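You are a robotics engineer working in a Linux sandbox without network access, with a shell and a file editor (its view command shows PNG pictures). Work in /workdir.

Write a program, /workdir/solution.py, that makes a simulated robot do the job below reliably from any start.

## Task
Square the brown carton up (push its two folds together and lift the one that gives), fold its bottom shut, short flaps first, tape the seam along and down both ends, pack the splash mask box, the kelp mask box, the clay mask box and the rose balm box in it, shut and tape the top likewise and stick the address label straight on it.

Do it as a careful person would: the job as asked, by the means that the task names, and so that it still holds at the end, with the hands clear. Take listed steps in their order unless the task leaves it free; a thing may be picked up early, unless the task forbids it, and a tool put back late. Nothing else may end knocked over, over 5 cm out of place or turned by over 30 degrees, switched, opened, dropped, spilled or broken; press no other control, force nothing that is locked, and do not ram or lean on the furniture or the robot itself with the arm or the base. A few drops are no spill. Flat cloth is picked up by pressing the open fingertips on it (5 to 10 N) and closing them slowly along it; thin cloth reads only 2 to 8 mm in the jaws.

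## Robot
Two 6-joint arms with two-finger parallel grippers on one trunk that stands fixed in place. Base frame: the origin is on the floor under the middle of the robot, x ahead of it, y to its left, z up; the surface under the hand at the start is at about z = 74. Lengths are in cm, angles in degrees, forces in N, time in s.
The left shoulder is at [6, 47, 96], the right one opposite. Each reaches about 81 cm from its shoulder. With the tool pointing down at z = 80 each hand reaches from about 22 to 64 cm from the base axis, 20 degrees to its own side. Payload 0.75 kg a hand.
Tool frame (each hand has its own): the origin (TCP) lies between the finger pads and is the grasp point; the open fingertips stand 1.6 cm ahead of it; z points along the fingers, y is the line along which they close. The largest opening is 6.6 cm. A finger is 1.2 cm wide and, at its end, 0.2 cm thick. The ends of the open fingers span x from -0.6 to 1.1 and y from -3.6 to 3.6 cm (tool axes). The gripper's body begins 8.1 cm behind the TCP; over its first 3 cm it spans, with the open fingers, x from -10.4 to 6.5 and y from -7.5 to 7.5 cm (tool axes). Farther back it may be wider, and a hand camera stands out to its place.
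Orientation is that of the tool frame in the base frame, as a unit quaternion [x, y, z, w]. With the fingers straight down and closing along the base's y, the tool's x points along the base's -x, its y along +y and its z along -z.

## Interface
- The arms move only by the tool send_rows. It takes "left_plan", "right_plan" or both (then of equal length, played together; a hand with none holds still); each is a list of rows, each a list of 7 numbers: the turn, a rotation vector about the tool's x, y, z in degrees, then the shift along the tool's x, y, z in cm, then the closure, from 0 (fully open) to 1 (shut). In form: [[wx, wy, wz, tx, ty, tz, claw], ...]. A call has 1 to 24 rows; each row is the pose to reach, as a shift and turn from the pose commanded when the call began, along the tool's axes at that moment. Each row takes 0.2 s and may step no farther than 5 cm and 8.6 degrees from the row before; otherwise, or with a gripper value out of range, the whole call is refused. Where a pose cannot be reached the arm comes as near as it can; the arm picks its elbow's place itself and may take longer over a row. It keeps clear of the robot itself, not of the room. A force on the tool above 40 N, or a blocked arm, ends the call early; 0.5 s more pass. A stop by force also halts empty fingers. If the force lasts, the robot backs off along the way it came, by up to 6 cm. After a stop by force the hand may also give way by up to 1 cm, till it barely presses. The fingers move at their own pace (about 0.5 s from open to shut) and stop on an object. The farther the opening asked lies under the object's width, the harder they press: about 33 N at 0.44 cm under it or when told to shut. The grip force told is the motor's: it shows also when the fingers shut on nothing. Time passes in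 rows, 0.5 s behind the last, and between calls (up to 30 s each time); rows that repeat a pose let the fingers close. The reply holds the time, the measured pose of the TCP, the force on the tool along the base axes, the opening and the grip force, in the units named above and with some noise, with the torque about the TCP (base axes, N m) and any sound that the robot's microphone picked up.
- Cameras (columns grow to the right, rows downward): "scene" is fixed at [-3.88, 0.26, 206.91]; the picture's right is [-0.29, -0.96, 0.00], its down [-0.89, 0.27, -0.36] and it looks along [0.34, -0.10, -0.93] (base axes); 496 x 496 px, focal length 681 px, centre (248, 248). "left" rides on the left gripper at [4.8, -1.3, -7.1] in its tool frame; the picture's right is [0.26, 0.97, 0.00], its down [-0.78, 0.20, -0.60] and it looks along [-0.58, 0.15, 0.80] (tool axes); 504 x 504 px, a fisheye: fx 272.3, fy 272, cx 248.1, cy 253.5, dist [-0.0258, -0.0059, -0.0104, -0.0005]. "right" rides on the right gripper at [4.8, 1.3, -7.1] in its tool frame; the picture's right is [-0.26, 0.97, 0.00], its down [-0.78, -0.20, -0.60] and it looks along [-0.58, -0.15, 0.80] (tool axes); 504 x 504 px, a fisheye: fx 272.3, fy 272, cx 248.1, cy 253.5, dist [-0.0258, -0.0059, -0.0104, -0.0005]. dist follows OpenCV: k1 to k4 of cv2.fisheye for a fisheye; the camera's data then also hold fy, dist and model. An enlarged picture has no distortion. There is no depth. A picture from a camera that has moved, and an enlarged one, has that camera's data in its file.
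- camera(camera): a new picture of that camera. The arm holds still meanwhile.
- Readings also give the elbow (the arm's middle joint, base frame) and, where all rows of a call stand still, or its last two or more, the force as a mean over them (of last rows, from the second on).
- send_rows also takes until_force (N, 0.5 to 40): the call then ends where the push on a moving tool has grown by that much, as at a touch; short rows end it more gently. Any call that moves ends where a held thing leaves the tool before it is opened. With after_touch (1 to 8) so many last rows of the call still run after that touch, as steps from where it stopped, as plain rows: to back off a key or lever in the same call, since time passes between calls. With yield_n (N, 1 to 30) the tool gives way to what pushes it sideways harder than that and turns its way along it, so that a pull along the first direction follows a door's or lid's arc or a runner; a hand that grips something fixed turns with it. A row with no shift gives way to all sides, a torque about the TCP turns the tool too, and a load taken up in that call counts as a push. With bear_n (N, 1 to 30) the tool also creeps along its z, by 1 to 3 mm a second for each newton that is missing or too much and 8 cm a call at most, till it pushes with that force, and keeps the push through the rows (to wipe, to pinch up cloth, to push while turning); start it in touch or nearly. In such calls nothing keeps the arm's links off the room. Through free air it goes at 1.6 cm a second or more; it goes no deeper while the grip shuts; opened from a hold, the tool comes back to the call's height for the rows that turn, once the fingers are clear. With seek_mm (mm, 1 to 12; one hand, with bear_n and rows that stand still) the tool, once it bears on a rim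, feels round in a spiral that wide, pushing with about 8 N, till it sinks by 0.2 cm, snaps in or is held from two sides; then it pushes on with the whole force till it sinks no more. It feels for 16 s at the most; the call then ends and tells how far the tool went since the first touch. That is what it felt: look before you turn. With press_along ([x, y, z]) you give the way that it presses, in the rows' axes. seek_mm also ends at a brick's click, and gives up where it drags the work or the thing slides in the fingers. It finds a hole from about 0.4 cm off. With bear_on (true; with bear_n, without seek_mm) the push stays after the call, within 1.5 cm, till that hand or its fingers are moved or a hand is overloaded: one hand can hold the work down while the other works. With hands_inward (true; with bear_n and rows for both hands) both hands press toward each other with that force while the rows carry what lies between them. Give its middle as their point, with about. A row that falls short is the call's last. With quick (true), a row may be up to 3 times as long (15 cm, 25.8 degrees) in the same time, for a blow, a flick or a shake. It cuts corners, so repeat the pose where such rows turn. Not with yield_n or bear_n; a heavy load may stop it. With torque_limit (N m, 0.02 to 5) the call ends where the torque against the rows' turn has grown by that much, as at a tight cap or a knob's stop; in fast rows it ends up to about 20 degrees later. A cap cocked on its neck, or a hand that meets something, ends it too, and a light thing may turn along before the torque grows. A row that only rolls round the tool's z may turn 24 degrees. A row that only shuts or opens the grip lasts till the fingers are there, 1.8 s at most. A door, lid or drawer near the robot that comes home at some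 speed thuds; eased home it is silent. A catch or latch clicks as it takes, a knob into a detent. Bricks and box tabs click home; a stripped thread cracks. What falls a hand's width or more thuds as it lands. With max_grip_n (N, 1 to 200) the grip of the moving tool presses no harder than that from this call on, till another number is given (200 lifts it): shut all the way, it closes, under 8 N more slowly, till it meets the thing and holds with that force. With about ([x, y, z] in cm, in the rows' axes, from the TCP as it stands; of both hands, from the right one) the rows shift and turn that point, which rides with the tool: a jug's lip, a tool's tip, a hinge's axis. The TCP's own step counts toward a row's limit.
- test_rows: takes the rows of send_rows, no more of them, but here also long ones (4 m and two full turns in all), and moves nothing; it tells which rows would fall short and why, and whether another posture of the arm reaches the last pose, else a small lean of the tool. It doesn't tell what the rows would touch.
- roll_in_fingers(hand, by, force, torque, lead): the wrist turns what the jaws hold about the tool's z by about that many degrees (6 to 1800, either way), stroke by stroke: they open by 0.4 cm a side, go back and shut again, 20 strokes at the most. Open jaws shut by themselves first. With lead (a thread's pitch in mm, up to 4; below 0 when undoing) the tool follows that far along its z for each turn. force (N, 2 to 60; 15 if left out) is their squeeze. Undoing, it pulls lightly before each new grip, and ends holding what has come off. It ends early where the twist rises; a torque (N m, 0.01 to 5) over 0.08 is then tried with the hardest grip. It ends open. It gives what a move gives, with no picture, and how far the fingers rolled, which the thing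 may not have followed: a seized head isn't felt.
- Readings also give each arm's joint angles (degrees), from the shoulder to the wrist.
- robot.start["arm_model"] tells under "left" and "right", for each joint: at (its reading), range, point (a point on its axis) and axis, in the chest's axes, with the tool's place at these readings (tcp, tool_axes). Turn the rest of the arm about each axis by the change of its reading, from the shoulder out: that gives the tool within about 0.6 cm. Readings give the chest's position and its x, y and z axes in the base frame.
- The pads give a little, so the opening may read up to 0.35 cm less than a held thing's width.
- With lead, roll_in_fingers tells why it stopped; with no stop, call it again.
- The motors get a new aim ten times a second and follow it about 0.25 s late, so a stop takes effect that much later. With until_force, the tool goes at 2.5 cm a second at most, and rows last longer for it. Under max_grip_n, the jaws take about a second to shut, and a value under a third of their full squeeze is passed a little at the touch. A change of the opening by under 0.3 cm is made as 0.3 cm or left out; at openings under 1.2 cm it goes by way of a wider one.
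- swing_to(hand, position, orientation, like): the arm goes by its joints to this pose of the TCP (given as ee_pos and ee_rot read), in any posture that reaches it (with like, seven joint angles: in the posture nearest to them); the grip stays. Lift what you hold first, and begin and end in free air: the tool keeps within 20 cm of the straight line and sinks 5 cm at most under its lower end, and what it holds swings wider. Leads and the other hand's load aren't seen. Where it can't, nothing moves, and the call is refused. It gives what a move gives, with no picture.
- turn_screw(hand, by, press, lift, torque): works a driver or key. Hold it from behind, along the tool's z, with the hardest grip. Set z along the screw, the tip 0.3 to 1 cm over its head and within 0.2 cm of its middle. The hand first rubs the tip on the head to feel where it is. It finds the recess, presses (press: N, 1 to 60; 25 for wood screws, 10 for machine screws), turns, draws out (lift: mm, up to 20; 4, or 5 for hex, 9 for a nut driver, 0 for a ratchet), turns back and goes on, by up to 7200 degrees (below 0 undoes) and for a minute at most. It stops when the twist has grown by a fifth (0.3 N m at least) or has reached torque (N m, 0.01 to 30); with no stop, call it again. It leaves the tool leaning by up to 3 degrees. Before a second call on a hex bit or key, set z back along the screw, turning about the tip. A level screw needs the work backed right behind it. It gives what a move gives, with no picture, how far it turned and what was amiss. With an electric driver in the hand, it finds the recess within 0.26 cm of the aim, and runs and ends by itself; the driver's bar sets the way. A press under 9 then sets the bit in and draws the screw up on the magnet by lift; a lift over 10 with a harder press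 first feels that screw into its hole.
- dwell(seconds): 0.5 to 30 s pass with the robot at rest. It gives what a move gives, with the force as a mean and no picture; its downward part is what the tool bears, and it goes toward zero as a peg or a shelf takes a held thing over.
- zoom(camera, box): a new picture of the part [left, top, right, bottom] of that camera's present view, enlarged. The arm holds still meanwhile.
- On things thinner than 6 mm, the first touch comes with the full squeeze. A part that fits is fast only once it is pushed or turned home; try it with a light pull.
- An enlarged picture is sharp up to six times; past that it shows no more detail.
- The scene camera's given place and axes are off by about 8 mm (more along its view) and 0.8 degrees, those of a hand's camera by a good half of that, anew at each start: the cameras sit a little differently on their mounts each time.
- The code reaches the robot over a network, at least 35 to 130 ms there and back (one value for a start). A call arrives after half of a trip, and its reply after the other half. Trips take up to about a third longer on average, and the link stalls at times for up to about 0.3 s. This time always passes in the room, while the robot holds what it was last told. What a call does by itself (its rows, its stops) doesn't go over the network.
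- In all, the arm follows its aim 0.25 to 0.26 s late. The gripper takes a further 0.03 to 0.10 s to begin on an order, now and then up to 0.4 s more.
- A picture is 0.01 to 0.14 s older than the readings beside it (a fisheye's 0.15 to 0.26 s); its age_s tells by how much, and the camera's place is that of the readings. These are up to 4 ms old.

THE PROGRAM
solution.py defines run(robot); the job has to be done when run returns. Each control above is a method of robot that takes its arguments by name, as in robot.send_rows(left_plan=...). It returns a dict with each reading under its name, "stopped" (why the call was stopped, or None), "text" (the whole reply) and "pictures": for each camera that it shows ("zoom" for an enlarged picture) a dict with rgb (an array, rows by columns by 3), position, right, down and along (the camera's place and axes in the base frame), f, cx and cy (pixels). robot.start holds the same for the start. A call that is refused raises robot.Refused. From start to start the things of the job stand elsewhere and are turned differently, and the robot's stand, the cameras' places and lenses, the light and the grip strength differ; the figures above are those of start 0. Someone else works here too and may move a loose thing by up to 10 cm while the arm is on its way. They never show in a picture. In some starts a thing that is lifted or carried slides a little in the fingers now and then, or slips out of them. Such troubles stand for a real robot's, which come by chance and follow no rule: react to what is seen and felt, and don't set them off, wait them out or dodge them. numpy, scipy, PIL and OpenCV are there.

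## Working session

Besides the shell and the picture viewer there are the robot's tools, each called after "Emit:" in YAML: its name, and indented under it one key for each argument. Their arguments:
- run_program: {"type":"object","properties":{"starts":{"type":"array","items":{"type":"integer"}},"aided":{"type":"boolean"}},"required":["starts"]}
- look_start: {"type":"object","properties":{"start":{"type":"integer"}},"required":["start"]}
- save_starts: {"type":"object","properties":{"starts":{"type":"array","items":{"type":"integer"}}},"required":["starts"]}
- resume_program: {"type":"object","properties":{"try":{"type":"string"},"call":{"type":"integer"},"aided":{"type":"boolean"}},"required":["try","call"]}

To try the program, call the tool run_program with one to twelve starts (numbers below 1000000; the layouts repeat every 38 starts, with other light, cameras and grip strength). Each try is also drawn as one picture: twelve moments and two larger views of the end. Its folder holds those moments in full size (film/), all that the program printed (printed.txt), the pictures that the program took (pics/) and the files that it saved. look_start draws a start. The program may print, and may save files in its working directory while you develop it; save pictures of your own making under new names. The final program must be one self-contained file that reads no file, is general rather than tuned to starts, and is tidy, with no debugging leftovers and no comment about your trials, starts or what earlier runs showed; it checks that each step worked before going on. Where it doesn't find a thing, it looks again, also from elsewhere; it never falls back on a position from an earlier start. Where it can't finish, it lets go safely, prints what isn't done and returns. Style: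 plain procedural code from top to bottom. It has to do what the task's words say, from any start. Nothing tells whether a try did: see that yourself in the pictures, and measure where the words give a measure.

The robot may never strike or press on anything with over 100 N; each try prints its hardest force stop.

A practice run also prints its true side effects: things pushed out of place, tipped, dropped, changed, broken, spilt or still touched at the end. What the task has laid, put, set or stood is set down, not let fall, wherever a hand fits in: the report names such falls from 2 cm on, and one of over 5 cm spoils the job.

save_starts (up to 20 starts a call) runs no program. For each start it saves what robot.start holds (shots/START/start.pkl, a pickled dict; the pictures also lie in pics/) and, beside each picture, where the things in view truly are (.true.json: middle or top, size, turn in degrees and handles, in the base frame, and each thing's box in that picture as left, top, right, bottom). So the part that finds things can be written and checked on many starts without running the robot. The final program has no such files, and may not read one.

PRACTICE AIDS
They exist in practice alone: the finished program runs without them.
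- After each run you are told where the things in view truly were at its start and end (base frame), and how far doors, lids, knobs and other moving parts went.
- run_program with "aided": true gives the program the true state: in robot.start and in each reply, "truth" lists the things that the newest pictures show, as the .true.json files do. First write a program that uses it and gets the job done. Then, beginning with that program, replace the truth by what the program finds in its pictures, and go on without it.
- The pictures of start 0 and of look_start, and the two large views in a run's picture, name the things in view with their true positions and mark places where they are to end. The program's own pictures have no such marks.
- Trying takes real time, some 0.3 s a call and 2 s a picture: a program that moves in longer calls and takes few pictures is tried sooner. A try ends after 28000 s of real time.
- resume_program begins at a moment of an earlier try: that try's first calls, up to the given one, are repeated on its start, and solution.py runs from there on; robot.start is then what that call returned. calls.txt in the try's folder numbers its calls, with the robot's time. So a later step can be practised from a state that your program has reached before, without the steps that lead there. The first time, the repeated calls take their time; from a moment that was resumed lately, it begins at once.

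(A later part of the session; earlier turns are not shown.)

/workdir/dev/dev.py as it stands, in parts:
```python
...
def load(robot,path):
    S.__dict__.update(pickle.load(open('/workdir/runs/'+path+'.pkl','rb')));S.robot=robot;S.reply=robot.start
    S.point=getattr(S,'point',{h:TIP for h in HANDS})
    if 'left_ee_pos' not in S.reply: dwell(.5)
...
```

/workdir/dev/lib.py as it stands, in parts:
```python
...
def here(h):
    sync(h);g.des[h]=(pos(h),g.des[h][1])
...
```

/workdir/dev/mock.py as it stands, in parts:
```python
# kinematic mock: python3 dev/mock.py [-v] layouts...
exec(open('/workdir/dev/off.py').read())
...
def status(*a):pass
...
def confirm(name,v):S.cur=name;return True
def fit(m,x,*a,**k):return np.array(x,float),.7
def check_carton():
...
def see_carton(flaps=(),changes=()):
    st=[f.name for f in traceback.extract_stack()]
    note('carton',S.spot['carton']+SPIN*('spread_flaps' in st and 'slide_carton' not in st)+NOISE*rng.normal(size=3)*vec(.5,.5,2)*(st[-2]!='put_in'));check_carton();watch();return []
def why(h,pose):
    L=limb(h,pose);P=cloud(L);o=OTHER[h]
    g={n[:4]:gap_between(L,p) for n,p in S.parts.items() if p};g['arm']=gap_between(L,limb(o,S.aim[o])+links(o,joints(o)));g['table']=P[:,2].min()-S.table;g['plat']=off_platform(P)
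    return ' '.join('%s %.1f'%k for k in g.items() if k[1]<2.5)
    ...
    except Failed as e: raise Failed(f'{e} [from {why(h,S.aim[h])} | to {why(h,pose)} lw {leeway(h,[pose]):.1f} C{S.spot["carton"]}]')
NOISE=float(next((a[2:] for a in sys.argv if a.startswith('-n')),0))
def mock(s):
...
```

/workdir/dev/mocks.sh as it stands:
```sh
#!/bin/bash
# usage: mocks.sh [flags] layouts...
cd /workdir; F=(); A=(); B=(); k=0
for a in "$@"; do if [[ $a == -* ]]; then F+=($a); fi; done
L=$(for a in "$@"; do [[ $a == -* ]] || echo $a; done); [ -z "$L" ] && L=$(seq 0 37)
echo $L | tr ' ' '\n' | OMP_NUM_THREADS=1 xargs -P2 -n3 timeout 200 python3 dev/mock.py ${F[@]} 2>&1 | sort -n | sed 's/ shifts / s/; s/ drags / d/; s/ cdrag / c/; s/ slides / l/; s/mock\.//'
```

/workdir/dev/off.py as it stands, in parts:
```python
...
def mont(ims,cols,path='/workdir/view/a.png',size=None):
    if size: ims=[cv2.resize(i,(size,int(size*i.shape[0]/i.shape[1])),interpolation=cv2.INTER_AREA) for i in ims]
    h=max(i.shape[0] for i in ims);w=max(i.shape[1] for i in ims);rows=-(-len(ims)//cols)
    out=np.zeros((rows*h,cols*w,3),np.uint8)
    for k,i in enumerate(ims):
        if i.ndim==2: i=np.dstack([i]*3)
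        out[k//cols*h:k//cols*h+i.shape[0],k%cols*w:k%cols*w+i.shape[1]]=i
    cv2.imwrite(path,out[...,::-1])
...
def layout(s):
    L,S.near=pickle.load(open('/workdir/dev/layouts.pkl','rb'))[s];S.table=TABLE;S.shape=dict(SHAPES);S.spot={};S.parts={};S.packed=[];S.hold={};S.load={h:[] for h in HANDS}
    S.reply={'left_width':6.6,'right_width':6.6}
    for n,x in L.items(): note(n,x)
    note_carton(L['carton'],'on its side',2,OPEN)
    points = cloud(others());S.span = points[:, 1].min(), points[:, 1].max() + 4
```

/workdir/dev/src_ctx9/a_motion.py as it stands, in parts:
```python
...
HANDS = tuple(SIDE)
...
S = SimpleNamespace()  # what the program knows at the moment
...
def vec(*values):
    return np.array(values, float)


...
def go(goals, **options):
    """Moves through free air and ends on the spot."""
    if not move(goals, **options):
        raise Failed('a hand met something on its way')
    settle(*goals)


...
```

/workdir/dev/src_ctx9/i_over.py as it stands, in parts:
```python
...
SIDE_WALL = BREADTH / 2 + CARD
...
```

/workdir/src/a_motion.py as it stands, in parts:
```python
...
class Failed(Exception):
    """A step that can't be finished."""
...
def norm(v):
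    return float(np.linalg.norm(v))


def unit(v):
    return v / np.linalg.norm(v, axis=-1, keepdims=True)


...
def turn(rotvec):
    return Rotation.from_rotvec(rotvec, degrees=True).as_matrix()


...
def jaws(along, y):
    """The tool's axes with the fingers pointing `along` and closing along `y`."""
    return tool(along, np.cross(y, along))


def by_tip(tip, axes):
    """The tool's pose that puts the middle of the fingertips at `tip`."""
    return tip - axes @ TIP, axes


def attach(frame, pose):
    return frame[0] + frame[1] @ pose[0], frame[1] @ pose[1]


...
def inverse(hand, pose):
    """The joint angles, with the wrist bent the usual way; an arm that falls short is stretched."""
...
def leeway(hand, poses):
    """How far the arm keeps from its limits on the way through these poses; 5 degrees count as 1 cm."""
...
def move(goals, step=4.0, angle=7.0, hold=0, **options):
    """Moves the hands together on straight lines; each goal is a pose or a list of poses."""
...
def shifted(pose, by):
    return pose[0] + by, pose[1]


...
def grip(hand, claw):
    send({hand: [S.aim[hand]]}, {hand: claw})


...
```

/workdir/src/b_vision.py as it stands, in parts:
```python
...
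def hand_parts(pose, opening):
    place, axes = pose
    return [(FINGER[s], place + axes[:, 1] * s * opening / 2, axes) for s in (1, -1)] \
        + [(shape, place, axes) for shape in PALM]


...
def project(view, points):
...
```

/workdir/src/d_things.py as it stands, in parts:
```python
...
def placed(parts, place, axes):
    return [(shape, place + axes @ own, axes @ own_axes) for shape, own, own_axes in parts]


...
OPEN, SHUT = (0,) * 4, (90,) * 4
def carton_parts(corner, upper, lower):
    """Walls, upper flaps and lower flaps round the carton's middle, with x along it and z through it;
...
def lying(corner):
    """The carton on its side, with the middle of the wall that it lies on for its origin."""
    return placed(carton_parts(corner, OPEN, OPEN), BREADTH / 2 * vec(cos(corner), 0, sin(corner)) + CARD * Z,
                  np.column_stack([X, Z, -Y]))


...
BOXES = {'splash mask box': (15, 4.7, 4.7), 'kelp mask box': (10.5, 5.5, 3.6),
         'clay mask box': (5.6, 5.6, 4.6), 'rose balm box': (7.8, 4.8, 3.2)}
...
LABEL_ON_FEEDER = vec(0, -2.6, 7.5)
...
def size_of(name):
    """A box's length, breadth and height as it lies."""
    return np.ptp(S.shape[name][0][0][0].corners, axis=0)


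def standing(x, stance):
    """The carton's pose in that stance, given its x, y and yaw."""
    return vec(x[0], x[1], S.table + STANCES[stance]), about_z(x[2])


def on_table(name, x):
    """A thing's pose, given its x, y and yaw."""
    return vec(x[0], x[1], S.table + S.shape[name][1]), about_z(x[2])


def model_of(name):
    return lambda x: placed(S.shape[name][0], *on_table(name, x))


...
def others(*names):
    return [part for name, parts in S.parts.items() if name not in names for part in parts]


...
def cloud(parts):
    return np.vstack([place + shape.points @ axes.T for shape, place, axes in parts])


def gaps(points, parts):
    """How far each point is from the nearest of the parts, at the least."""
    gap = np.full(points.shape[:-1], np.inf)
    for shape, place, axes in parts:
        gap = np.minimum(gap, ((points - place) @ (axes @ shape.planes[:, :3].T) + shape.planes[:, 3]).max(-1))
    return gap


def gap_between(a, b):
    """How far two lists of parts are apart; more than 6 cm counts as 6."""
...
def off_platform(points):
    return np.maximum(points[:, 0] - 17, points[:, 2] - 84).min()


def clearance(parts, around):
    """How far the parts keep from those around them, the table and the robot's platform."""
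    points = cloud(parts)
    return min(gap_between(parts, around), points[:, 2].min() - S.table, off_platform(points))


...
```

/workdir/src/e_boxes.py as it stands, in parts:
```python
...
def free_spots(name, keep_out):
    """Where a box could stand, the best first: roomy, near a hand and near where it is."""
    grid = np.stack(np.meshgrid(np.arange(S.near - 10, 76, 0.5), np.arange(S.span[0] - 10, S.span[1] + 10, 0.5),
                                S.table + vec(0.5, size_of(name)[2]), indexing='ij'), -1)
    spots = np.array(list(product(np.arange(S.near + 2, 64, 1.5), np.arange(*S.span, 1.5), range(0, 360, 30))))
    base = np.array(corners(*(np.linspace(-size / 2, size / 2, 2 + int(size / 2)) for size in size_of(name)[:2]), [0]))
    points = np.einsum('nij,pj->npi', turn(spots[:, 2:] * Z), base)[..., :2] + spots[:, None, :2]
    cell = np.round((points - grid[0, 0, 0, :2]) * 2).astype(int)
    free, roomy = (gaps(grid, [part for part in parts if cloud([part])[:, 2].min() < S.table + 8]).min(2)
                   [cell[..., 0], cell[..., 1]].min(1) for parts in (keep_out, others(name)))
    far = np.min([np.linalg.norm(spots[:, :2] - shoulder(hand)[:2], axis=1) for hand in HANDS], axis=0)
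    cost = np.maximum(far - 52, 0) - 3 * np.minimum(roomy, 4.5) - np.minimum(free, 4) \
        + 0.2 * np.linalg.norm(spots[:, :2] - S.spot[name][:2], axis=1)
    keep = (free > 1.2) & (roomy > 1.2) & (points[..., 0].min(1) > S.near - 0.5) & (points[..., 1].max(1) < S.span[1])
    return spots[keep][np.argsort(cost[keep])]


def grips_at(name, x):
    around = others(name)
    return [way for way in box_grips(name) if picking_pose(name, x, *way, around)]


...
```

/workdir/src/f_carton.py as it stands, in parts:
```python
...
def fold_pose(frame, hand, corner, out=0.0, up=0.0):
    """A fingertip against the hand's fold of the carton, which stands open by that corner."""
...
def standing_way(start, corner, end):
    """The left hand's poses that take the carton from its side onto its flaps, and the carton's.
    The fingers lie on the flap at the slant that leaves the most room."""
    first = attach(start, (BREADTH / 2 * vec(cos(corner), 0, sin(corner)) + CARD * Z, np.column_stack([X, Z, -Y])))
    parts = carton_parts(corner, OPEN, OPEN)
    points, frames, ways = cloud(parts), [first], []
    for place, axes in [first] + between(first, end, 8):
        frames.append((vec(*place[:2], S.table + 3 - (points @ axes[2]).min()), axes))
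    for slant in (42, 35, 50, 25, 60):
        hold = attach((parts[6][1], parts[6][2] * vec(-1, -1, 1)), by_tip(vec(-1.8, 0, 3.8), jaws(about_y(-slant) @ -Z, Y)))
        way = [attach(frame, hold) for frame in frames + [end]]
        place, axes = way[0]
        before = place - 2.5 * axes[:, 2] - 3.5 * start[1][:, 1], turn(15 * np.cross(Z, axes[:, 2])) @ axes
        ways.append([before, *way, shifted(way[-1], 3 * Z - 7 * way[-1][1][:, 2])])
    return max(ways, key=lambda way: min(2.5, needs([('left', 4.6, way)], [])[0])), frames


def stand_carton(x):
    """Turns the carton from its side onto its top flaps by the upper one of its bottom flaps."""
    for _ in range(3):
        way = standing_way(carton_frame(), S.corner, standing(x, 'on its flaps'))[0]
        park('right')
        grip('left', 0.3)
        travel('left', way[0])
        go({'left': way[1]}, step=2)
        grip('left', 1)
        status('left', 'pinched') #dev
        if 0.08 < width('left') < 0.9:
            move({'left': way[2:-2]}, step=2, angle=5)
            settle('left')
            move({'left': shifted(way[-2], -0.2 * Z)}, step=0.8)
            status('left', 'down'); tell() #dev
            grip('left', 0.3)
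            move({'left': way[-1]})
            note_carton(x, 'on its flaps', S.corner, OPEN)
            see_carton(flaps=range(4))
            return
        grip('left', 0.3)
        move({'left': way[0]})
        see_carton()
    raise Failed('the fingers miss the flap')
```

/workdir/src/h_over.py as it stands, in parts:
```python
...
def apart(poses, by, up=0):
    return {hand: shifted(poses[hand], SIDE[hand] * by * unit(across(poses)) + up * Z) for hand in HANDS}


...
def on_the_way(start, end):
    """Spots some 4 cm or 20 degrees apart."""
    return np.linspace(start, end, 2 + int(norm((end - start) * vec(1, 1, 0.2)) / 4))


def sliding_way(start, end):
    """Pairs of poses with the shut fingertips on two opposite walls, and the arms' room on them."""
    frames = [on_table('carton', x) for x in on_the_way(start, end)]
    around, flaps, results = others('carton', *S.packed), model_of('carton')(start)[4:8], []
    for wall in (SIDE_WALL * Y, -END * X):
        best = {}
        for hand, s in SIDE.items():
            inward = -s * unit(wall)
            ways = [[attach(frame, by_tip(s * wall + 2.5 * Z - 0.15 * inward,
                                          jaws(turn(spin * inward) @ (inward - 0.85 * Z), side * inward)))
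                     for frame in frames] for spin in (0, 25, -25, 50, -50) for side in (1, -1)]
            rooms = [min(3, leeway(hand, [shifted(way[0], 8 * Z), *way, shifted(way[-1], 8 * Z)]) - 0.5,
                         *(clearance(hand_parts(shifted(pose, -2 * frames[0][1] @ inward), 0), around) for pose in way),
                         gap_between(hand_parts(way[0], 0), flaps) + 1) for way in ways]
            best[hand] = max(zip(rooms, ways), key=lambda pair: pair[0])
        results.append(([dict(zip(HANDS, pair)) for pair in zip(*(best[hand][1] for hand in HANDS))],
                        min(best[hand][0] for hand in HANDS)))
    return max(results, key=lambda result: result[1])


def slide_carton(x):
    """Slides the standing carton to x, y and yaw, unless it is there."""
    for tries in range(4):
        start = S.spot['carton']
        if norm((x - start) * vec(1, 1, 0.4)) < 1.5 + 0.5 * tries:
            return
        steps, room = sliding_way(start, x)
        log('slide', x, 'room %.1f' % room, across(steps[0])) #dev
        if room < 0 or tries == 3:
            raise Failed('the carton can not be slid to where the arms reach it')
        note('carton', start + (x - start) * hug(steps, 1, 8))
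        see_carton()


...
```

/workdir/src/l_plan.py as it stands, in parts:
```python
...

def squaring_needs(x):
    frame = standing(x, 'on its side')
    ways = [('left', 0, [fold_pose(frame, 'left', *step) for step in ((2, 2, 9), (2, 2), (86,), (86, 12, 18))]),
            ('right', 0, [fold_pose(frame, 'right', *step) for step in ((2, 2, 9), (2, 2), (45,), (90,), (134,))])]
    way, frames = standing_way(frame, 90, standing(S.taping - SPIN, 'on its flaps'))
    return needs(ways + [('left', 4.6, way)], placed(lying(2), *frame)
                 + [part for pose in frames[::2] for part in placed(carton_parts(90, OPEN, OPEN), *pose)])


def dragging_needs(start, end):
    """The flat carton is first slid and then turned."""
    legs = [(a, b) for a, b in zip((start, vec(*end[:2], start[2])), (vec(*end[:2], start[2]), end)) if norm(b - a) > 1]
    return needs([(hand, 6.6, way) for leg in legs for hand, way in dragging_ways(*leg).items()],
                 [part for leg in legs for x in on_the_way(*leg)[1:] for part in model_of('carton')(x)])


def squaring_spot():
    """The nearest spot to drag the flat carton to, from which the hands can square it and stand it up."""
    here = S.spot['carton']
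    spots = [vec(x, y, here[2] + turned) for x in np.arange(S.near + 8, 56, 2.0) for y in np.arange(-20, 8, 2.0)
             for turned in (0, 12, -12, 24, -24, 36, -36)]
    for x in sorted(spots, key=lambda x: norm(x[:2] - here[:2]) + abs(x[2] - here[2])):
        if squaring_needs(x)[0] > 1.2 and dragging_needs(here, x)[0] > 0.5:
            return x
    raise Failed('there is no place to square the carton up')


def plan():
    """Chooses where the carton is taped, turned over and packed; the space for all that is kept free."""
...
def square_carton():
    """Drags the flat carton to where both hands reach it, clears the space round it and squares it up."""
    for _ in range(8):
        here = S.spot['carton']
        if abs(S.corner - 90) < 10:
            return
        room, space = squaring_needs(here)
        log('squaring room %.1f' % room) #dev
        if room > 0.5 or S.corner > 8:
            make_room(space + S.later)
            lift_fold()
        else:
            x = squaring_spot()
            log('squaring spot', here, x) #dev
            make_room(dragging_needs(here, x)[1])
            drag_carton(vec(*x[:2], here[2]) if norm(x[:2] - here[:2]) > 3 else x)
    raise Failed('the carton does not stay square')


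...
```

```bash
cd /workdir; python3 - <<'E'
p='src/f_carton.py';s=open(p).read()
s=s.replace("ways.append([before, *way, shifted","ways.append([shifted(before, 9 * Z), before, *way, shifted")
s=s.replace("""        go({'left': way[1]}, step=2)
        grip('left', 1)
        status('left', 'pinched')""","""        go({'left': way[1]})
        go({'left': way[2]}, step=2)
        grip('left', 1)
        status('left', 'pinched')""").replace("move({'left': way[2:-2]}, step=2, angle=5)","move({'left': way[3:-2]}, step=2, angle=5)").replace("move({'left': way[0]})\n        see_carton()","move({'left': way[1::-1]})\n        see_carton()")
open(p,'w').write(s)
p='src/e_boxes.py';s=open(p).read()
s=s.replace("S.table + vec(0.5, size_of(name)[2]), indexing='ij'), -1)","S.table + vec(0.5, size_of(name)[2], LABEL_ON_FEEDER[2]), indexing='ij'), -1)")
s=s.replace("""    free, roomy = (gaps(grid, [part for part in parts if cloud([part])[:, 2].min() < S.table + 8]).min(2)
                   [cell[..., 0], cell[..., 1]].min(1) for parts in (keep_out, others(name)))""","""    free, roomy = (gaps(grid[:, :, :levels], [part for part in parts if cloud([part])[:, 2].min() < S.table + 8])
                   .min(2)[cell[..., 0], cell[..., 1]].min(1) for parts, levels in ((keep_out, 2), (others(name), 3)))""")
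open(p,'w').write(s)
p='dev/mock.py';s=open(p).read()
s=s.replace("def fit(m,x,*a,**k):return np.array(x,float),.7","def fit(m,x,*a,**k):return np.array(x,float),.7-1e-6*np.abs(x).sum()")
s=s.replace("NOISE=float","""def explain(ways,cartons):
    fixed={n[:4]:p for n,p in S.parts.items() if n!='carton' and n not in BOXES and p};o=[]
    for i,(h,op,way) in enumerate(ways):
        for k,p in enumerate(way):
            P=hand_parts(p,op);g={n:gap_between(P,q) for n,q in fixed.items()};g['plat']=off_platform(cloud(P))+.5;g['lw']=leeway(h,[p]);o+=[f'{i}{h[0]}{k}:{n}{v:.1f}' for n,v in g.items() if v<1.3]
    if cartons: o+=[f'C:{n}{gap_between(cartons,q):.1f}' for n,q in fixed.items() if gap_between(cartons,q)<1.3]
    return ' '.join(o)
_needs=needs
def needs(ways,cartons):
    global LAST;LAST=ways,cartons;return _needs(ways,cartons)
def resume(s):
    S.__dict__.update(pickle.load(open(f'/tmp/mock{s}.pkl','rb')));S.robot=SimpleNamespace(Refused=ZeroDivisionError)
NOISE=float""")
open(p,'w').write(s)
E
cat > /tmp/t.py <<'E'
import sys;sys.argv=['x'];__name__='m';exec(open('/workdir/dev/mock.py').read())
for s,xs in ((5,[(46.5,-20,-88),(44,-8,-88),(44,-8,-76),(44,-16,-88)]),(2,[(41,-8,-90),(44,-6,-90),(44,-10,-90)]),(29,[(44,-20,-81),(44,-16,-69),(44,-12,-69)])):
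    layout(s);plan()
    for x in xs: r=squaring_needs(vec(*x))[0];print(s,x,'%.1f'%r,explain(*LAST))
resume(3);print({k:v for k,v in S.spot.items()})
start,end=S.spot['carton'],S.turning
frames = [on_table('carton', x) for x in on_the_way(start, end)]
steps,room=sliding_way(start,end)
for p in steps:
    for h in HANDS: print(h,why(h,apart(p,2)[h]),'%.1f'%leeway(h,[p[h]]))
E
OMP_NUM_THREADS=1 python3 /tmp/t.py
```

```text
5 (46.5, -20, -88) -1.6 0l1:lw1.2 0l2:lw1.3 1r1:gun-1.6
5 (44, -8, -88) -1.5 0l1:feed0.0 0l2:feed-1.5
5 (44, -8, -76) 1.3 
5 (44, -16, -88) 0.2 1r1:gun0.2
2 (41, -8, -90) 0.4 0l2:feed1.2 1r1:gun0.4 2l1:plat0.7
2 (44, -6, -90) -0.3 0l1:feed0.7 0l2:feed-0.3 1r1:gun0.4
2 (44, -10, -90) -0.1 1r1:gun-0.1
29 (44, -20, -81) 1.6 
29 (44, -16, -69) -0.1 0l2:lw-0.1
29 (44, -12, -69) 0.6 0l2:lw0.6
{'splash mask box': array([25.5 , 28.63, 90.  ]), 'kelp mask box': array([ 58.5 ,  13.63, 180.  ]), 'clay mask box': array([ 34.8,  29.1, -79. ]), 'rose balm box': array([28.5 , 15.13,  0.  ]), 'feeder': array([ 51.2,  27. , -90. ]), 'carton': array([ 38. , -10.5, -34. ]), 'gun': array([ 48.11, -49.92,   0.92])}
left cart -0.1 5.1
right cart -0.1 8.9
left cart 0.4 6.0
right cart -1.3 9.6
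left cart 0.9 3.1
right cart -0.9 7.8
left cart 1.0 0.4
right cart -1.4 5.7
```

```bash
cd /workdir; python3 - <<'E'
p='src/h_over.py';s=open(p).read()
s=s.replace("""                                          jaws(turn(spin * inward) @ (inward - 0.85 * Z), side * inward)))
                     for frame in frames] for spin in (0, 25, -25, 50, -50) for side in (1, -1)]""","""                                          jaws(turn(spin * inward) @ (inward - slope * Z), side * inward)))
                     for frame in frames] for slope, spin, side in product((0.85, 1.2), (0, 25, -25, 50, -50), (1, -1))]""")
s=s.replace("if room < 0 or tries == 3","if room < -0.4 or tries == 3")
open(p,'w').write(s)
p='src/l_plan.py';s=open(p).read()
a=s.index('def squaring_needs');b=s.index('def dragging_needs')
s=s[:a]+'''def squaring_needs(x):
    frame = standing(x, 'on its side')
    ways = [('left', 0, [fold_pose(frame, 'left', *step) for step in ((2, 2, 9), (2, 2), (86,), (86, 12, 18))]),
            ('right', 0, [fold_pose(frame, 'right', *step) for step in ((2, 2, 9), (2, 2), (45,), (90,), (134,))])]
    cartons = placed(lying(2), *frame)
    if needs(ways, cartons)[0] > 0:
        way, frames = standing_way(frame, 90, standing(S.taping - SPIN, 'on its flaps'))
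        ways.append(('left', 4.6, way))
        cartons += [part for pose in frames[::2] for part in placed(carton_parts(90, OPEN, OPEN), *pose)]
    return needs(ways, cartons)


'''+s[b:]
a=s.index("    for x in sorted(spots, key=lambda x: norm(x[:2] - here[:2])");b=s.index("    raise Failed('there is no place to square")
s=s[:a]+'''    spots.sort(key=lambda x: norm(x[:2] - here[:2]) + abs(x[2] - here[2]))
    for least, x in product((1.1, 0.6), spots):
        if squaring_needs(x)[0] > least and dragging_needs(here, x)[0] > least - 0.6:
            return x
'''+s[b:]
s=s.replace("if room > 0.5 or S.corner > 8","if room > 0.25 or S.corner > 8")
open(p,'w').write(s)
E
cat > /tmp/t.py <<'E'
import sys;sys.argv=['x'];__name__='m';exec(open('/workdir/dev/mock.py').read())
layout(29);plan()
r=dragging_needs(S.spot['carton'],vec(44,-20,-81))[0];print(r,explain(*LAST))
E
OMP_NUM_THREADS=1 python3 /tmp/t.py; dev/mocks.sh
```

```text
-7.197967724136582 1l0:lw-6.8 1l1:lw-6.9 1l2:lw-7.0 1l3:lw-7.2
0 FAIL turn the carton over: the carton can not be slid to where the arms reach it @turn_over.slide_carton s4 d0 c1 l1 cpu 9 table r tape_seam.return_gun -4.5
1 OK s2 d0 c1 l3 cpu 9 table r tape_seam.return_gun -4.5
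2 OK s3 d0 c0 l3 cpu 12 hit r gun lift_fold.touch_table -0.3; table r tape_seam.return_gun -10.3; reach l slide_carton.hug 0.1; hit l carton pack.pick -0.5
3 FAIL pack the boxes: the left hand has no free way [from cart 1.0 | to  lw 1.9 C[ 37.  -2. -27.]] @put_in.carry.travel s3 d0 c0 l2 cpu 11 table r tape_seam.return_gun -10.3
4 OK s3 d1 c1 l3 cpu 11 table r tape_seam.return_gun -4.5
5 FAIL square the carton up: there is no room to work @square_carton.make_room s2 d0 c2 l0 cpu 19 
6 FAIL turn the carton over: the carton can not be slid to where the arms reach it @turn_over.slide_carton s4 d0 c1 l1 cpu 9 table r tape_seam.return_gun -4.5
7 OK s2 d1 c0 l3 cpu 11 hit r gun lift_fold.touch_table -0.4; table r tape_seam.return_gun -4.5; hit l carton pack.pick -0.3
8 OK s4 d0 c1 l3 cpu 12 table r tape_seam.return_gun -4.5
9 FAIL turn the carton over: the carton can not be slid to where the arms reach it @turn_over.slide_carton s4 d0 c1 l1 cpu 8 table r tape_seam.return_gun -4.5
10 OK s4 d1 c1 l3 cpu 12 table r tape_seam.return_gun -6.5; hit l carton pack.pick -0.3
11 FAIL turn the carton over: the carton can not be slid to where the arms reach it @turn_over.slide_carton s3 d0 c0 l1 cpu 8 table r tape_seam.return_gun -4.5
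12 FAIL pack the boxes: the kelp mask box could not be packed @pack_boxes.pack s2 d0 c1 l2 cpu 9 table r tape_seam.return_gun -4.5
13 OK s4 d0 c1 l3 cpu 12 table r tape_seam.return_gun -7.5
14 OK s2 d1 c1 l3 cpu 10 table r tape_seam.return_gun -4.5
15 OK s2 d0 c2 l3 cpu 11 reach r square_carton.lift_fold -0.3; table r tape_seam.return_gun -6.5; hit l carton pack.pick -0.1
16 OK s4 d0 c0 l3 cpu 14 table r tape_seam.return_gun -4.5; hit l carton pack.pick -0.1
17 OK s2 d0 c0 l3 cpu 10 hit r gun lift_fold.touch_table -0.4; table r tape_seam.return_gun -4.5
18 OK s4 d0 c0 l3 cpu 12 table r tape_seam.return_gun -7.5
19 FAIL turn the carton over: the carton can not be slid to where the arms reach it @turn_over.slide_carton s2 d1 c2 l1 cpu 17 table r tape_seam.return_gun -4.5
20 OK s4 d0 c1 l3 cpu 12 table r tape_seam.return_gun -4.5
21 FAIL square the carton up: there is no room to work @square_carton.make_room s4 d0 c1 l0 cpu 7 
22 OK s5 d0 c1 l3 cpu 13 reach l square_carton.lift_fold -0.1; table r tape_seam.return_gun -4.5
23 OK s3 d0 c1 l3 cpu 10 table r tape_seam.return_gun -4.5
24 OK s1 d0 c1 l3 cpu 8 table r tape_seam.return_gun -9.4
25 FAIL square the carton up: there is no room to work @square_carton.make_room s4 d1 c1 l0 cpu 9 
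26 OK s4 d1 c0 l3 cpu 13 hit r gun lift_fold.touch_table -0.4; table r tape_seam.return_gun -4.5
27 FAIL square the carton up: there is no room to work @square_carton.make_room s2 d1 c0 l0 cpu 9 
28 FAIL turn the carton over: the carton can not be slid to where the arms reach it @turn_over.slide_carton s3 d0 c0 l1 cpu 13 table r tape_seam.return_gun -4.5
29 FAIL pack the boxes: the left hand has no free way [from  | to cart -0.8 lw 4.9 C[ 37.  -2. -27.]] @pick.approach.travel s4 d0 c1 l2 cpu 20 table r tape_seam.return_gun -4.5
30 OK s5 d0 c1 l3 cpu 13 table r tape_seam.return_gun -4.5; hit l carton pack.pick -0.2
31 OK s4 d0 c1 l3 cpu 13 table r tape_seam.return_gun -4.5
32 FAIL pack the boxes: the left hand has no free way [from  | to cart -0.8 lw 3.8 C[ 37.  -2. -27.]] @pick.approach.travel s2 d0 c0 l2 cpu 9 hit r gun lift_fold.touch_table -0.4; table r tape_seam.return_gun -8.5; hit l carton pack.pick -0.9
33 OK s2 d0 c1 l3 cpu 10 table r tape_seam.return_gun -8.5
34 OK s5 d0 c1 l3 cpu 12 table r tape_seam.return_gun -4.5; reach l slide_carton.hug -0.2; platform l stick_label -0.7
35 OK s4 d0 c1 l3 cpu 11 table r tape_seam.return_gun -4.5; hit l carton pack.pick -1.5
36 OK s5 d0 c1 l3 cpu 11 table r tape_seam.return_gun -4.5
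37 OK s4 d0 c1 l3 cpu 9 table r tape_seam.return_gun -4.5
```

```bash
cd /workdir; cat > /tmp/t.py <<'E'
import sys;sys.argv=['x'];__name__='m';exec(open('/workdir/dev/mock.py').read())
for s in (0,6,9,11,19,28):
    resume(s);print(s,S.near,S.turning,' '.join('%s(%.0f,%.0f,%.0f)'%(k[:2],*v) for k,v in S.spot.items()))
    start,end=S.spot['carton'],S.turning
    steps,room=sliding_way(start,end);del S.parts['carton']
    for h in HANDS: print('  ',h,'%.1f'%room,[why(h,apart(p,2)[h])+' lw%.1f'%leeway(h,[p[h]]) for p in steps])
E
OMP_NUM_THREADS=1 python3 /tmp/t.py; for s in 5 21 25 27 12; do echo == $s; grep -E "^(plan|squar|shift|drag|pack)" /tmp/mock$s.txt | sed 's/  */ /g'| cut -c1-120; done
```

```text
0 22 [ 38. -10.   5.] sp(51,28,0) ke(57,-56,210) cl(40,21,240) ro(31,23,79) fe(56,14,-104) ca(38,-10,-34) gu(42,-61,0)
   left -0.6 [' lw5.8', ' lw3.2', ' lw-0.1']
   right -0.6 [' lw8.9', ' lw9.1', ' lw6.6']
6 22 [39.5 -8.   5. ] sp(30,-59,180) ke(62,-47,90) cl(26,15,180) ro(45,16,270) fe(58,11,-89) ca(38,-10,-34) gu(57,-64,12)
   left -0.5 [' lw5.1', ' lw6.0', ' lw3.0', ' lw0.0']
   right -0.5 [' lw8.9', ' lw9.7', ' lw7.9', ' lw5.9']
9 27 [ 38. -10.   5.] sp(29,-59,270) ke(62,-13,180) cl(62,-65,30) ro(29,13,90) fe(57,7,-96) ca(38,-10,-34) gu(50,-70,0)
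   left -0.6 [' lw5.8', ' lw3.2', ' lw-0.1']
   right -0.6 [' lw8.9', ' lw9.1', ' lw6.6']
11 22 [ 38. -10.   5.] sp(58,-35,240) ke(26,28,90) cl(27,18,180) ro(38,28,7) fe(53,23,-80) ca(38,-10,-34) gu(51,-51,11)
   left -0.6 [' lw5.8', ' lw3.2', ' lw-0.1']
   right -0.6 [' lw8.9', ' lw9.1', ' lw6.6']
19 22 [38. -8.  5.] sp(26,-44,90) ke(59,10,-105) cl(26,21,0) ro(34,29,-23) fe(51,25,-96) ca(38,-10,-34) gu(50,-46,20)
   left -0.7 [' lw5.1', ' lw5.9', ' lw2.8', ' lw-0.2']
   right -0.7 [' lw8.9', ' lw9.8', ' lw8.2', ' lw6.4']
28 27 [ 38. -10.   5.] sp(39,26,170) ke(60,2,150) cl(30,20,330) ro(59,-42,270) fe(56,20,-91) ca(38,-10,-34) gu(60,-56,12)
   left -0.6 [' lw5.8', ' lw3.2', ' lw-0.1']
   right -0.6 [' lw8.9', ' lw9.1', ' lw6.6']
== 5
plan F [39.5 -6. 5. ] 2.5 P [ 37. -2. -27.] row 1 ['lr', 'lr', 'lr', 'lr']
squaring room -1.6
squaring spot [ 46.5 -20. -88. ] [ 44. -8. -76.]
shift splash mask box right [ 38.5 3.5 -17. ] [ 25.5 -25.66 90. ] lasting
shift kelp mask box right [ 54. 4. -171.] [ 25.5 -43.66 90. ] lasting
squaring room -1.5
squaring spot [ 44. -8. -88.] [ 44. -8. -76.]
squaring room 1.3
== 21
plan F [40.5 -6. 0. ] 2.8 P [ 40.5 -2. -27. ] row 1 ['lr', 'lr', 'lr', 'lr']
squaring room -0.8
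squaring spot [ 51.2 -18.28 -90. ] [ 46. -18. -90.]
shift splash mask box right [ 51.5 -0.8 157. ] [ 43. -49.03 180. ] lasting
shift kelp mask box left [53. 17.3 62. ] [ 50.5 21.47 270. ] lasting
shift clay mask box left [ 40.4 19.2 176. ] [58. 22.97 0. ] lasting
shift rose balm box left [37.8 8.5 62. ] [34. 22.97 90. ] lasting
squaring room 1.2
== 25
plan F [41. -6. 0.] 2.9 P [ 37. -2. -27.] row 1 ['lr', 'lr', 'lr', 'lr']
squaring room -0.9
squaring spot [ 44.8 -13.9 -83. ] [ 45. -6. -83.]
shift splash mask box right [42.1 2.4 2. ] [ 29. -54.44 270. ] lasting
shift clay mask box left [ 43.2 18. -38. ] [ 50. 23.56 270. ] lasting
shift rose balm box left [33.5 17.2 9. ] [ 33.5 17.56 270. ] lasting
drag kelp mask box left [ 61. 7.6 177. ] [ 56. 7.6 177. ]
shift kelp mask box left [ 56. 7.6 177. ] [48.5 13.06 90. ] lasting
squaring room 1.4
== 27
plan F [41. -6. 0.] 2.9 P [ 37. -2. -27.] row 1 ['lr', 'lr', 'lr', 'lr']
squaring room 0.8
shift splash mask box left [ 39.2 10.4 -11. ] [32. 28.43 90. ] lasting
shift rose balm box left [ 52.9 15.7 -172. ] [50. 20.93 0. ] lasting
drag kelp mask box left [ 63.8 8.7 -75. ] [ 58.8 8.7 -75. ]
== 12
plan F [40.5 -6. 0. ] 2.8 P [ 40.5 -2. -27. ] row 1 ['lr', 'lr', 'lr', 'lr']
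squaring room 0.1
squaring spot [ 47.67 -14.8 -103.29] [ 44. -14. -103.29]
shift splash mask box left [43.1 3.4 -2. ] [ 40. 25.04 180. ] lasting
shift rose balm box left [ 47.7 12.7 165. ] [ 47.5 14.54 270. ] lasting
squaring room 1.2
pack splash mask box 26 ('left', array([ 0. , 4.7 , 0.74, 0. , 20. ]))
packed splash mask box [ 0. 4.7 0.74 0. 20. ] expected [ 42.63 2.19 -27. ] seen [ 42.63 2.19 -27. ] 0.70 None
pack kelp mask box 22 None
```

```bash
cd /workdir; cat > /tmp/t.py <<'E'
import sys;sys.argv=['x'];__name__='m';exec(open('/workdir/dev/mock.py').read())
resume(0);start,end=S.spot['carton'],S.turning
frames = [on_table('carton', x) for x in on_the_way(start, end)];around=others('carton');flaps=model_of('carton')(start)[4:8]
wall=SIDE_WALL*Y;hand='left';s=1;inward=-unit(wall)
for slope, spin, side in product((0.85, 1.2), (0, 25, -25, 50, -50), (1, -1)):
    way=[attach(frame, by_tip(s * wall + 2.5 * Z - 0.15 * inward,jaws(turn(spin * inward) @ (inward - slope * Z), side * inward))) for frame in frames]
    print(slope,spin,side,'%.1f'%leeway(hand,[shifted(way[0],8*Z),*way,shifted(way[-1],8*Z)]),'%.1f'%min(clearance(hand_parts(shifted(pose, -2 * frames[0][1] @ inward), 0), around) for pose in way),'%.1f'%gap_between(hand_parts(way[0], 0), flaps),inverse(hand,way[0]).round(),inverse(hand,way[-1]).round())
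E
OMP_NUM_THREADS=1 python3 /tmp/t.py
```

```text
0.85 0 1 -10.0 6.0 0.8 [ 39.  59.  36.  50.  83. 179.] [  48.   27.   96.   65.   30. -178.]
0.85 0 -1 -0.6 6.0 0.8 [39. 62. 31. 50. 84.  1.] [47. 28. 95. 65. 31.  2.]
0.85 25 1 -10.0 5.7 0.7 [ 40.  44.  68.  61.  57. 144.] [ 54.  24. 105. 106.   9. 125.]
0.85 25 -1 -0.5 5.7 0.7 [ 40.  45.  67.  60.  58. -35.] [ 54.  24. 105. 102.   9. -50.]
0.85 -25 1 -5.6 5.2 0.7 [  39.   66.   26.   53.  101. -159.] [  42.   35.   85.   66.   52. -161.]
0.85 -25 -1 -6.0 4.6 0.7 [ 39.  66.  26.  53. 101.  21.] [42. 35. 84. 66. 52. 19.]
0.85 50 1 -10.0 4.0 0.8 [40. 39. 86. 89. 45. 97.] [  60.   26.  112. -160.   24.   18.]
0.85 50 -1 -10.0 4.1 0.7 [ 40.  39.  85.  88.  45. -82.] [  60.   25.  111. -161.   23. -162.]
0.85 -50 1 -9.7 4.7 0.7 [  38.   69.   26.   60.  113. -140.] [  38.   44.   75.   72.   70. -146.]
0.85 -50 -1 -10.0 2.7 0.8 [ 38.  70.  26.  60. 113.  39.] [38. 45. 74. 72. 70. 34.]
1.2 0 1 -1.1 6.0 0.4 [  42.   60.   29.   40.   86. -174.] [  50.   28.   88.   39.   36. -152.]
1.2 0 -1 -1.6 6.0 0.4 [42. 62. 26. 39. 87.  7.] [49. 29. 88. 39. 36. 28.]
1.2 25 1 -10.0 6.0 0.3 [ 43.  40.  70.  49.  51. 154.] [  57.   24.  100.    2.   11. -129.]
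1.2 25 -1 -0.1 6.0 0.3 [ 43.  41.  68.  48.  51. -25.] [57. 24. 99.  4. 11. 49.]
1.2 -25 1 -7.5 6.0 0.3 [  41.   64.   26.   44.  104. -158.] [  43.   37.   75.   51.   59. -147.]
1.2 -25 -1 -7.8 5.5 0.3 [ 41.  64.  26.  44. 104.  22.] [43. 38. 74. 51. 60. 33.]
1.2 50 1 -10.0 5.1 0.5 [44. 35. 90. 89. 32. 99.] [  65.   26.  107. -120.   22.  -19.]
1.2 50 -1 -10.0 5.5 0.5 [ 44.  35.  89.  88.  32. -80.] [  64.   25.  107. -119.   22.  160.]
1.2 -50 1 -12.2 5.5 0.5 [  40.   68.   26.   53.  119. -142.] [  39.   49.   62.   62.   79. -136.]
1.2 -50 -1 -12.4 3.3 0.5 [ 40.  68.  26.  53. 118.  38.] [39. 50. 61. 62. 79. 44.]
```

```bash
cd /workdir; sed -i 's/product((0.85, 1.2), (0, 25, -25, 50, -50), (1, -1))/product((0.85, 1.2), (0, 12, -12, 25, -25, 50, -50), (1, -1))/' src/h_over.py
python3 - <<'E'
p='dev/mock.py';s=open(p).read()
s=s.replace("NOISE=float","""def topmap(layers,tag=''):
    k=4;xs=np.arange(80,15,-1/k);ys=np.arange(50,-85,-1/k);im=np.full((len(xs),len(ys),3),255,np.uint8)
    G=np.stack(np.meshgrid(xs,ys,S.table+vec(.5,4.5),indexing='ij'),-1)
    im[(xs>S.near)[:,None]&((ys>S.span[0])&(ys<S.span[1]))]=235
    for parts,col in layers+[(p,(150,100,50) if n=='carton' else (0,0,200) if n in BOXES else (0,0,0)) for n,p in S.parts.items()]:
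        parts=[p for p in parts if cloud([p])[:,2].min()<S.table+8]
        if parts: m=gaps(G,parts).min(2)<.2;im[m]=(.4*im[m]+.6*vec(*col)).astype(np.uint8)
    for n in BOXES: cv2.putText(im,n[0],(int((50-S.spot[n][1])*k)-4,int((80-S.spot[n][0])*k)+4),0,.5,(255,255,0),1)
    cv2.putText(im,str(tag),(5,15),0,.5,(0,0,0),1);return im
NOISE=float""",1)
open(p,'w').write(s)
E
cat > /tmp/t.py <<'E'
import sys;sys.argv=['x'];__name__='m';exec(open('/workdir/dev/mock.py').read())
ims=[]
for s in (5,21,25,27,12,9):
    resume(s);sp=squaring_needs(S.spot['carton'])[1] if S.stance=='on its side' else [];ims.append(topmap([(S.later,(255,150,150)),(sp,(150,255,150))],s))
    print(s,[(n[0],'%.1f %.1f'%(gap_between(S.parts[n],sp) if sp else 9,gap_between(S.parts[n],S.later)),''.join(sorted({w[0][0] for w in grips_at(n,S.spot[n])}))) for n in BOXES if n not in S.packed])
mont(ims,2)
E
OMP_NUM_THREADS=1 python3 /tmp/t.py
```

```text
5 [('s', '4.2 2.7', 'r'), ('k', '6.0 3.4', 'r'), ('c', '-0.1 -0.9', 'l'), ('r', '2.3 1.1', 'lr')]
21 [('s', '-1.7 1.9', 'r'), ('k', '6.0 1.6', 'l'), ('c', '6.0 6.0', 'l'), ('r', '6.0 1.5', 'l')]
25 [('s', '6.0 3.1', 'r'), ('k', '-0.8 1.5', 'l'), ('c', '2.3 2.7', 'l'), ('r', '1.1 1.8', 'lr')]
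27 [('s', '6.0 2.9', 'l'), ('k', '-0.8 4.8', 'l'), ('c', '6.0 2.0', 'l'), ('r', '1.7 2.1', 'l')]
12 [('k', '9.0 1.2', ''), ('c', '9.0 6.0', 'l'), ('r', '9.0 1.6', 'l')]
9 [('s', '9.0 3.1', 'r'), ('k', '9.0 2.9', 'r'), ('c', '9.0 6.0', 'r'), ('r', '9.0 1.5', 'lr')]
```

View /workdir/view/a.png

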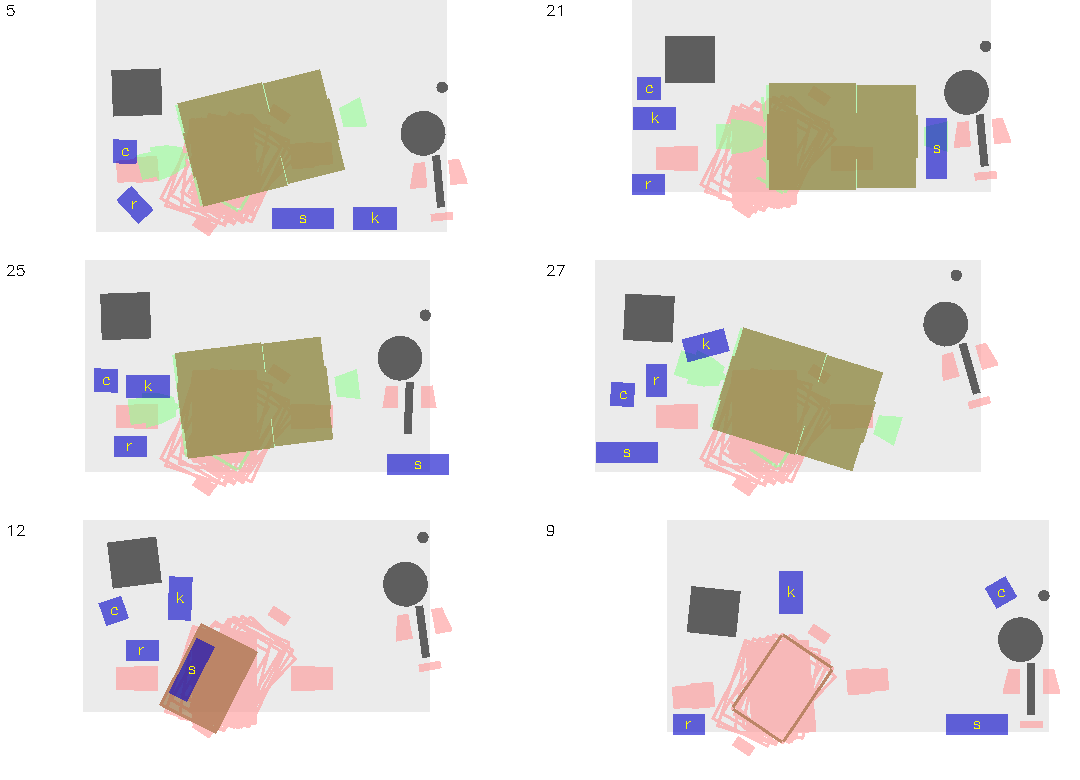

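```bash
cd /workdir; cat > /tmp/t.py <<'E'
import sys;sys.argv=['x'];__name__='m';exec(open('/workdir/dev/mock.py').read())
ims=[]
for s in (5,21,25,27,9,12):
    layout(s);d=pickle.load(open(f'shots/{s}/start.pkl','rb'))['pictures']['scene']
    v=SimpleNamespace(origin=vec(*d['position']),axes=np.column_stack([d['right'],d['down'],d['along']]),focal=vec(d['f'],d['f']),centre=vec(d['cx'],d['cy']),dist=None)
    im=np.array(d['rgb']).copy()
    P=project(v,np.array([(S.near,S.span[0],74),(S.near,S.span[1],74),(76,S.span[1],74),(76,S.span[0],74)]))
    cv2.polylines(im,[P.astype(np.int32)],True,(255,0,255),1);ims.append(im[60:400])
mont(ims,3)
E
OMP_NUM_THREADS=1 python3 /tmp/t.py
```

```text
(no output)
```

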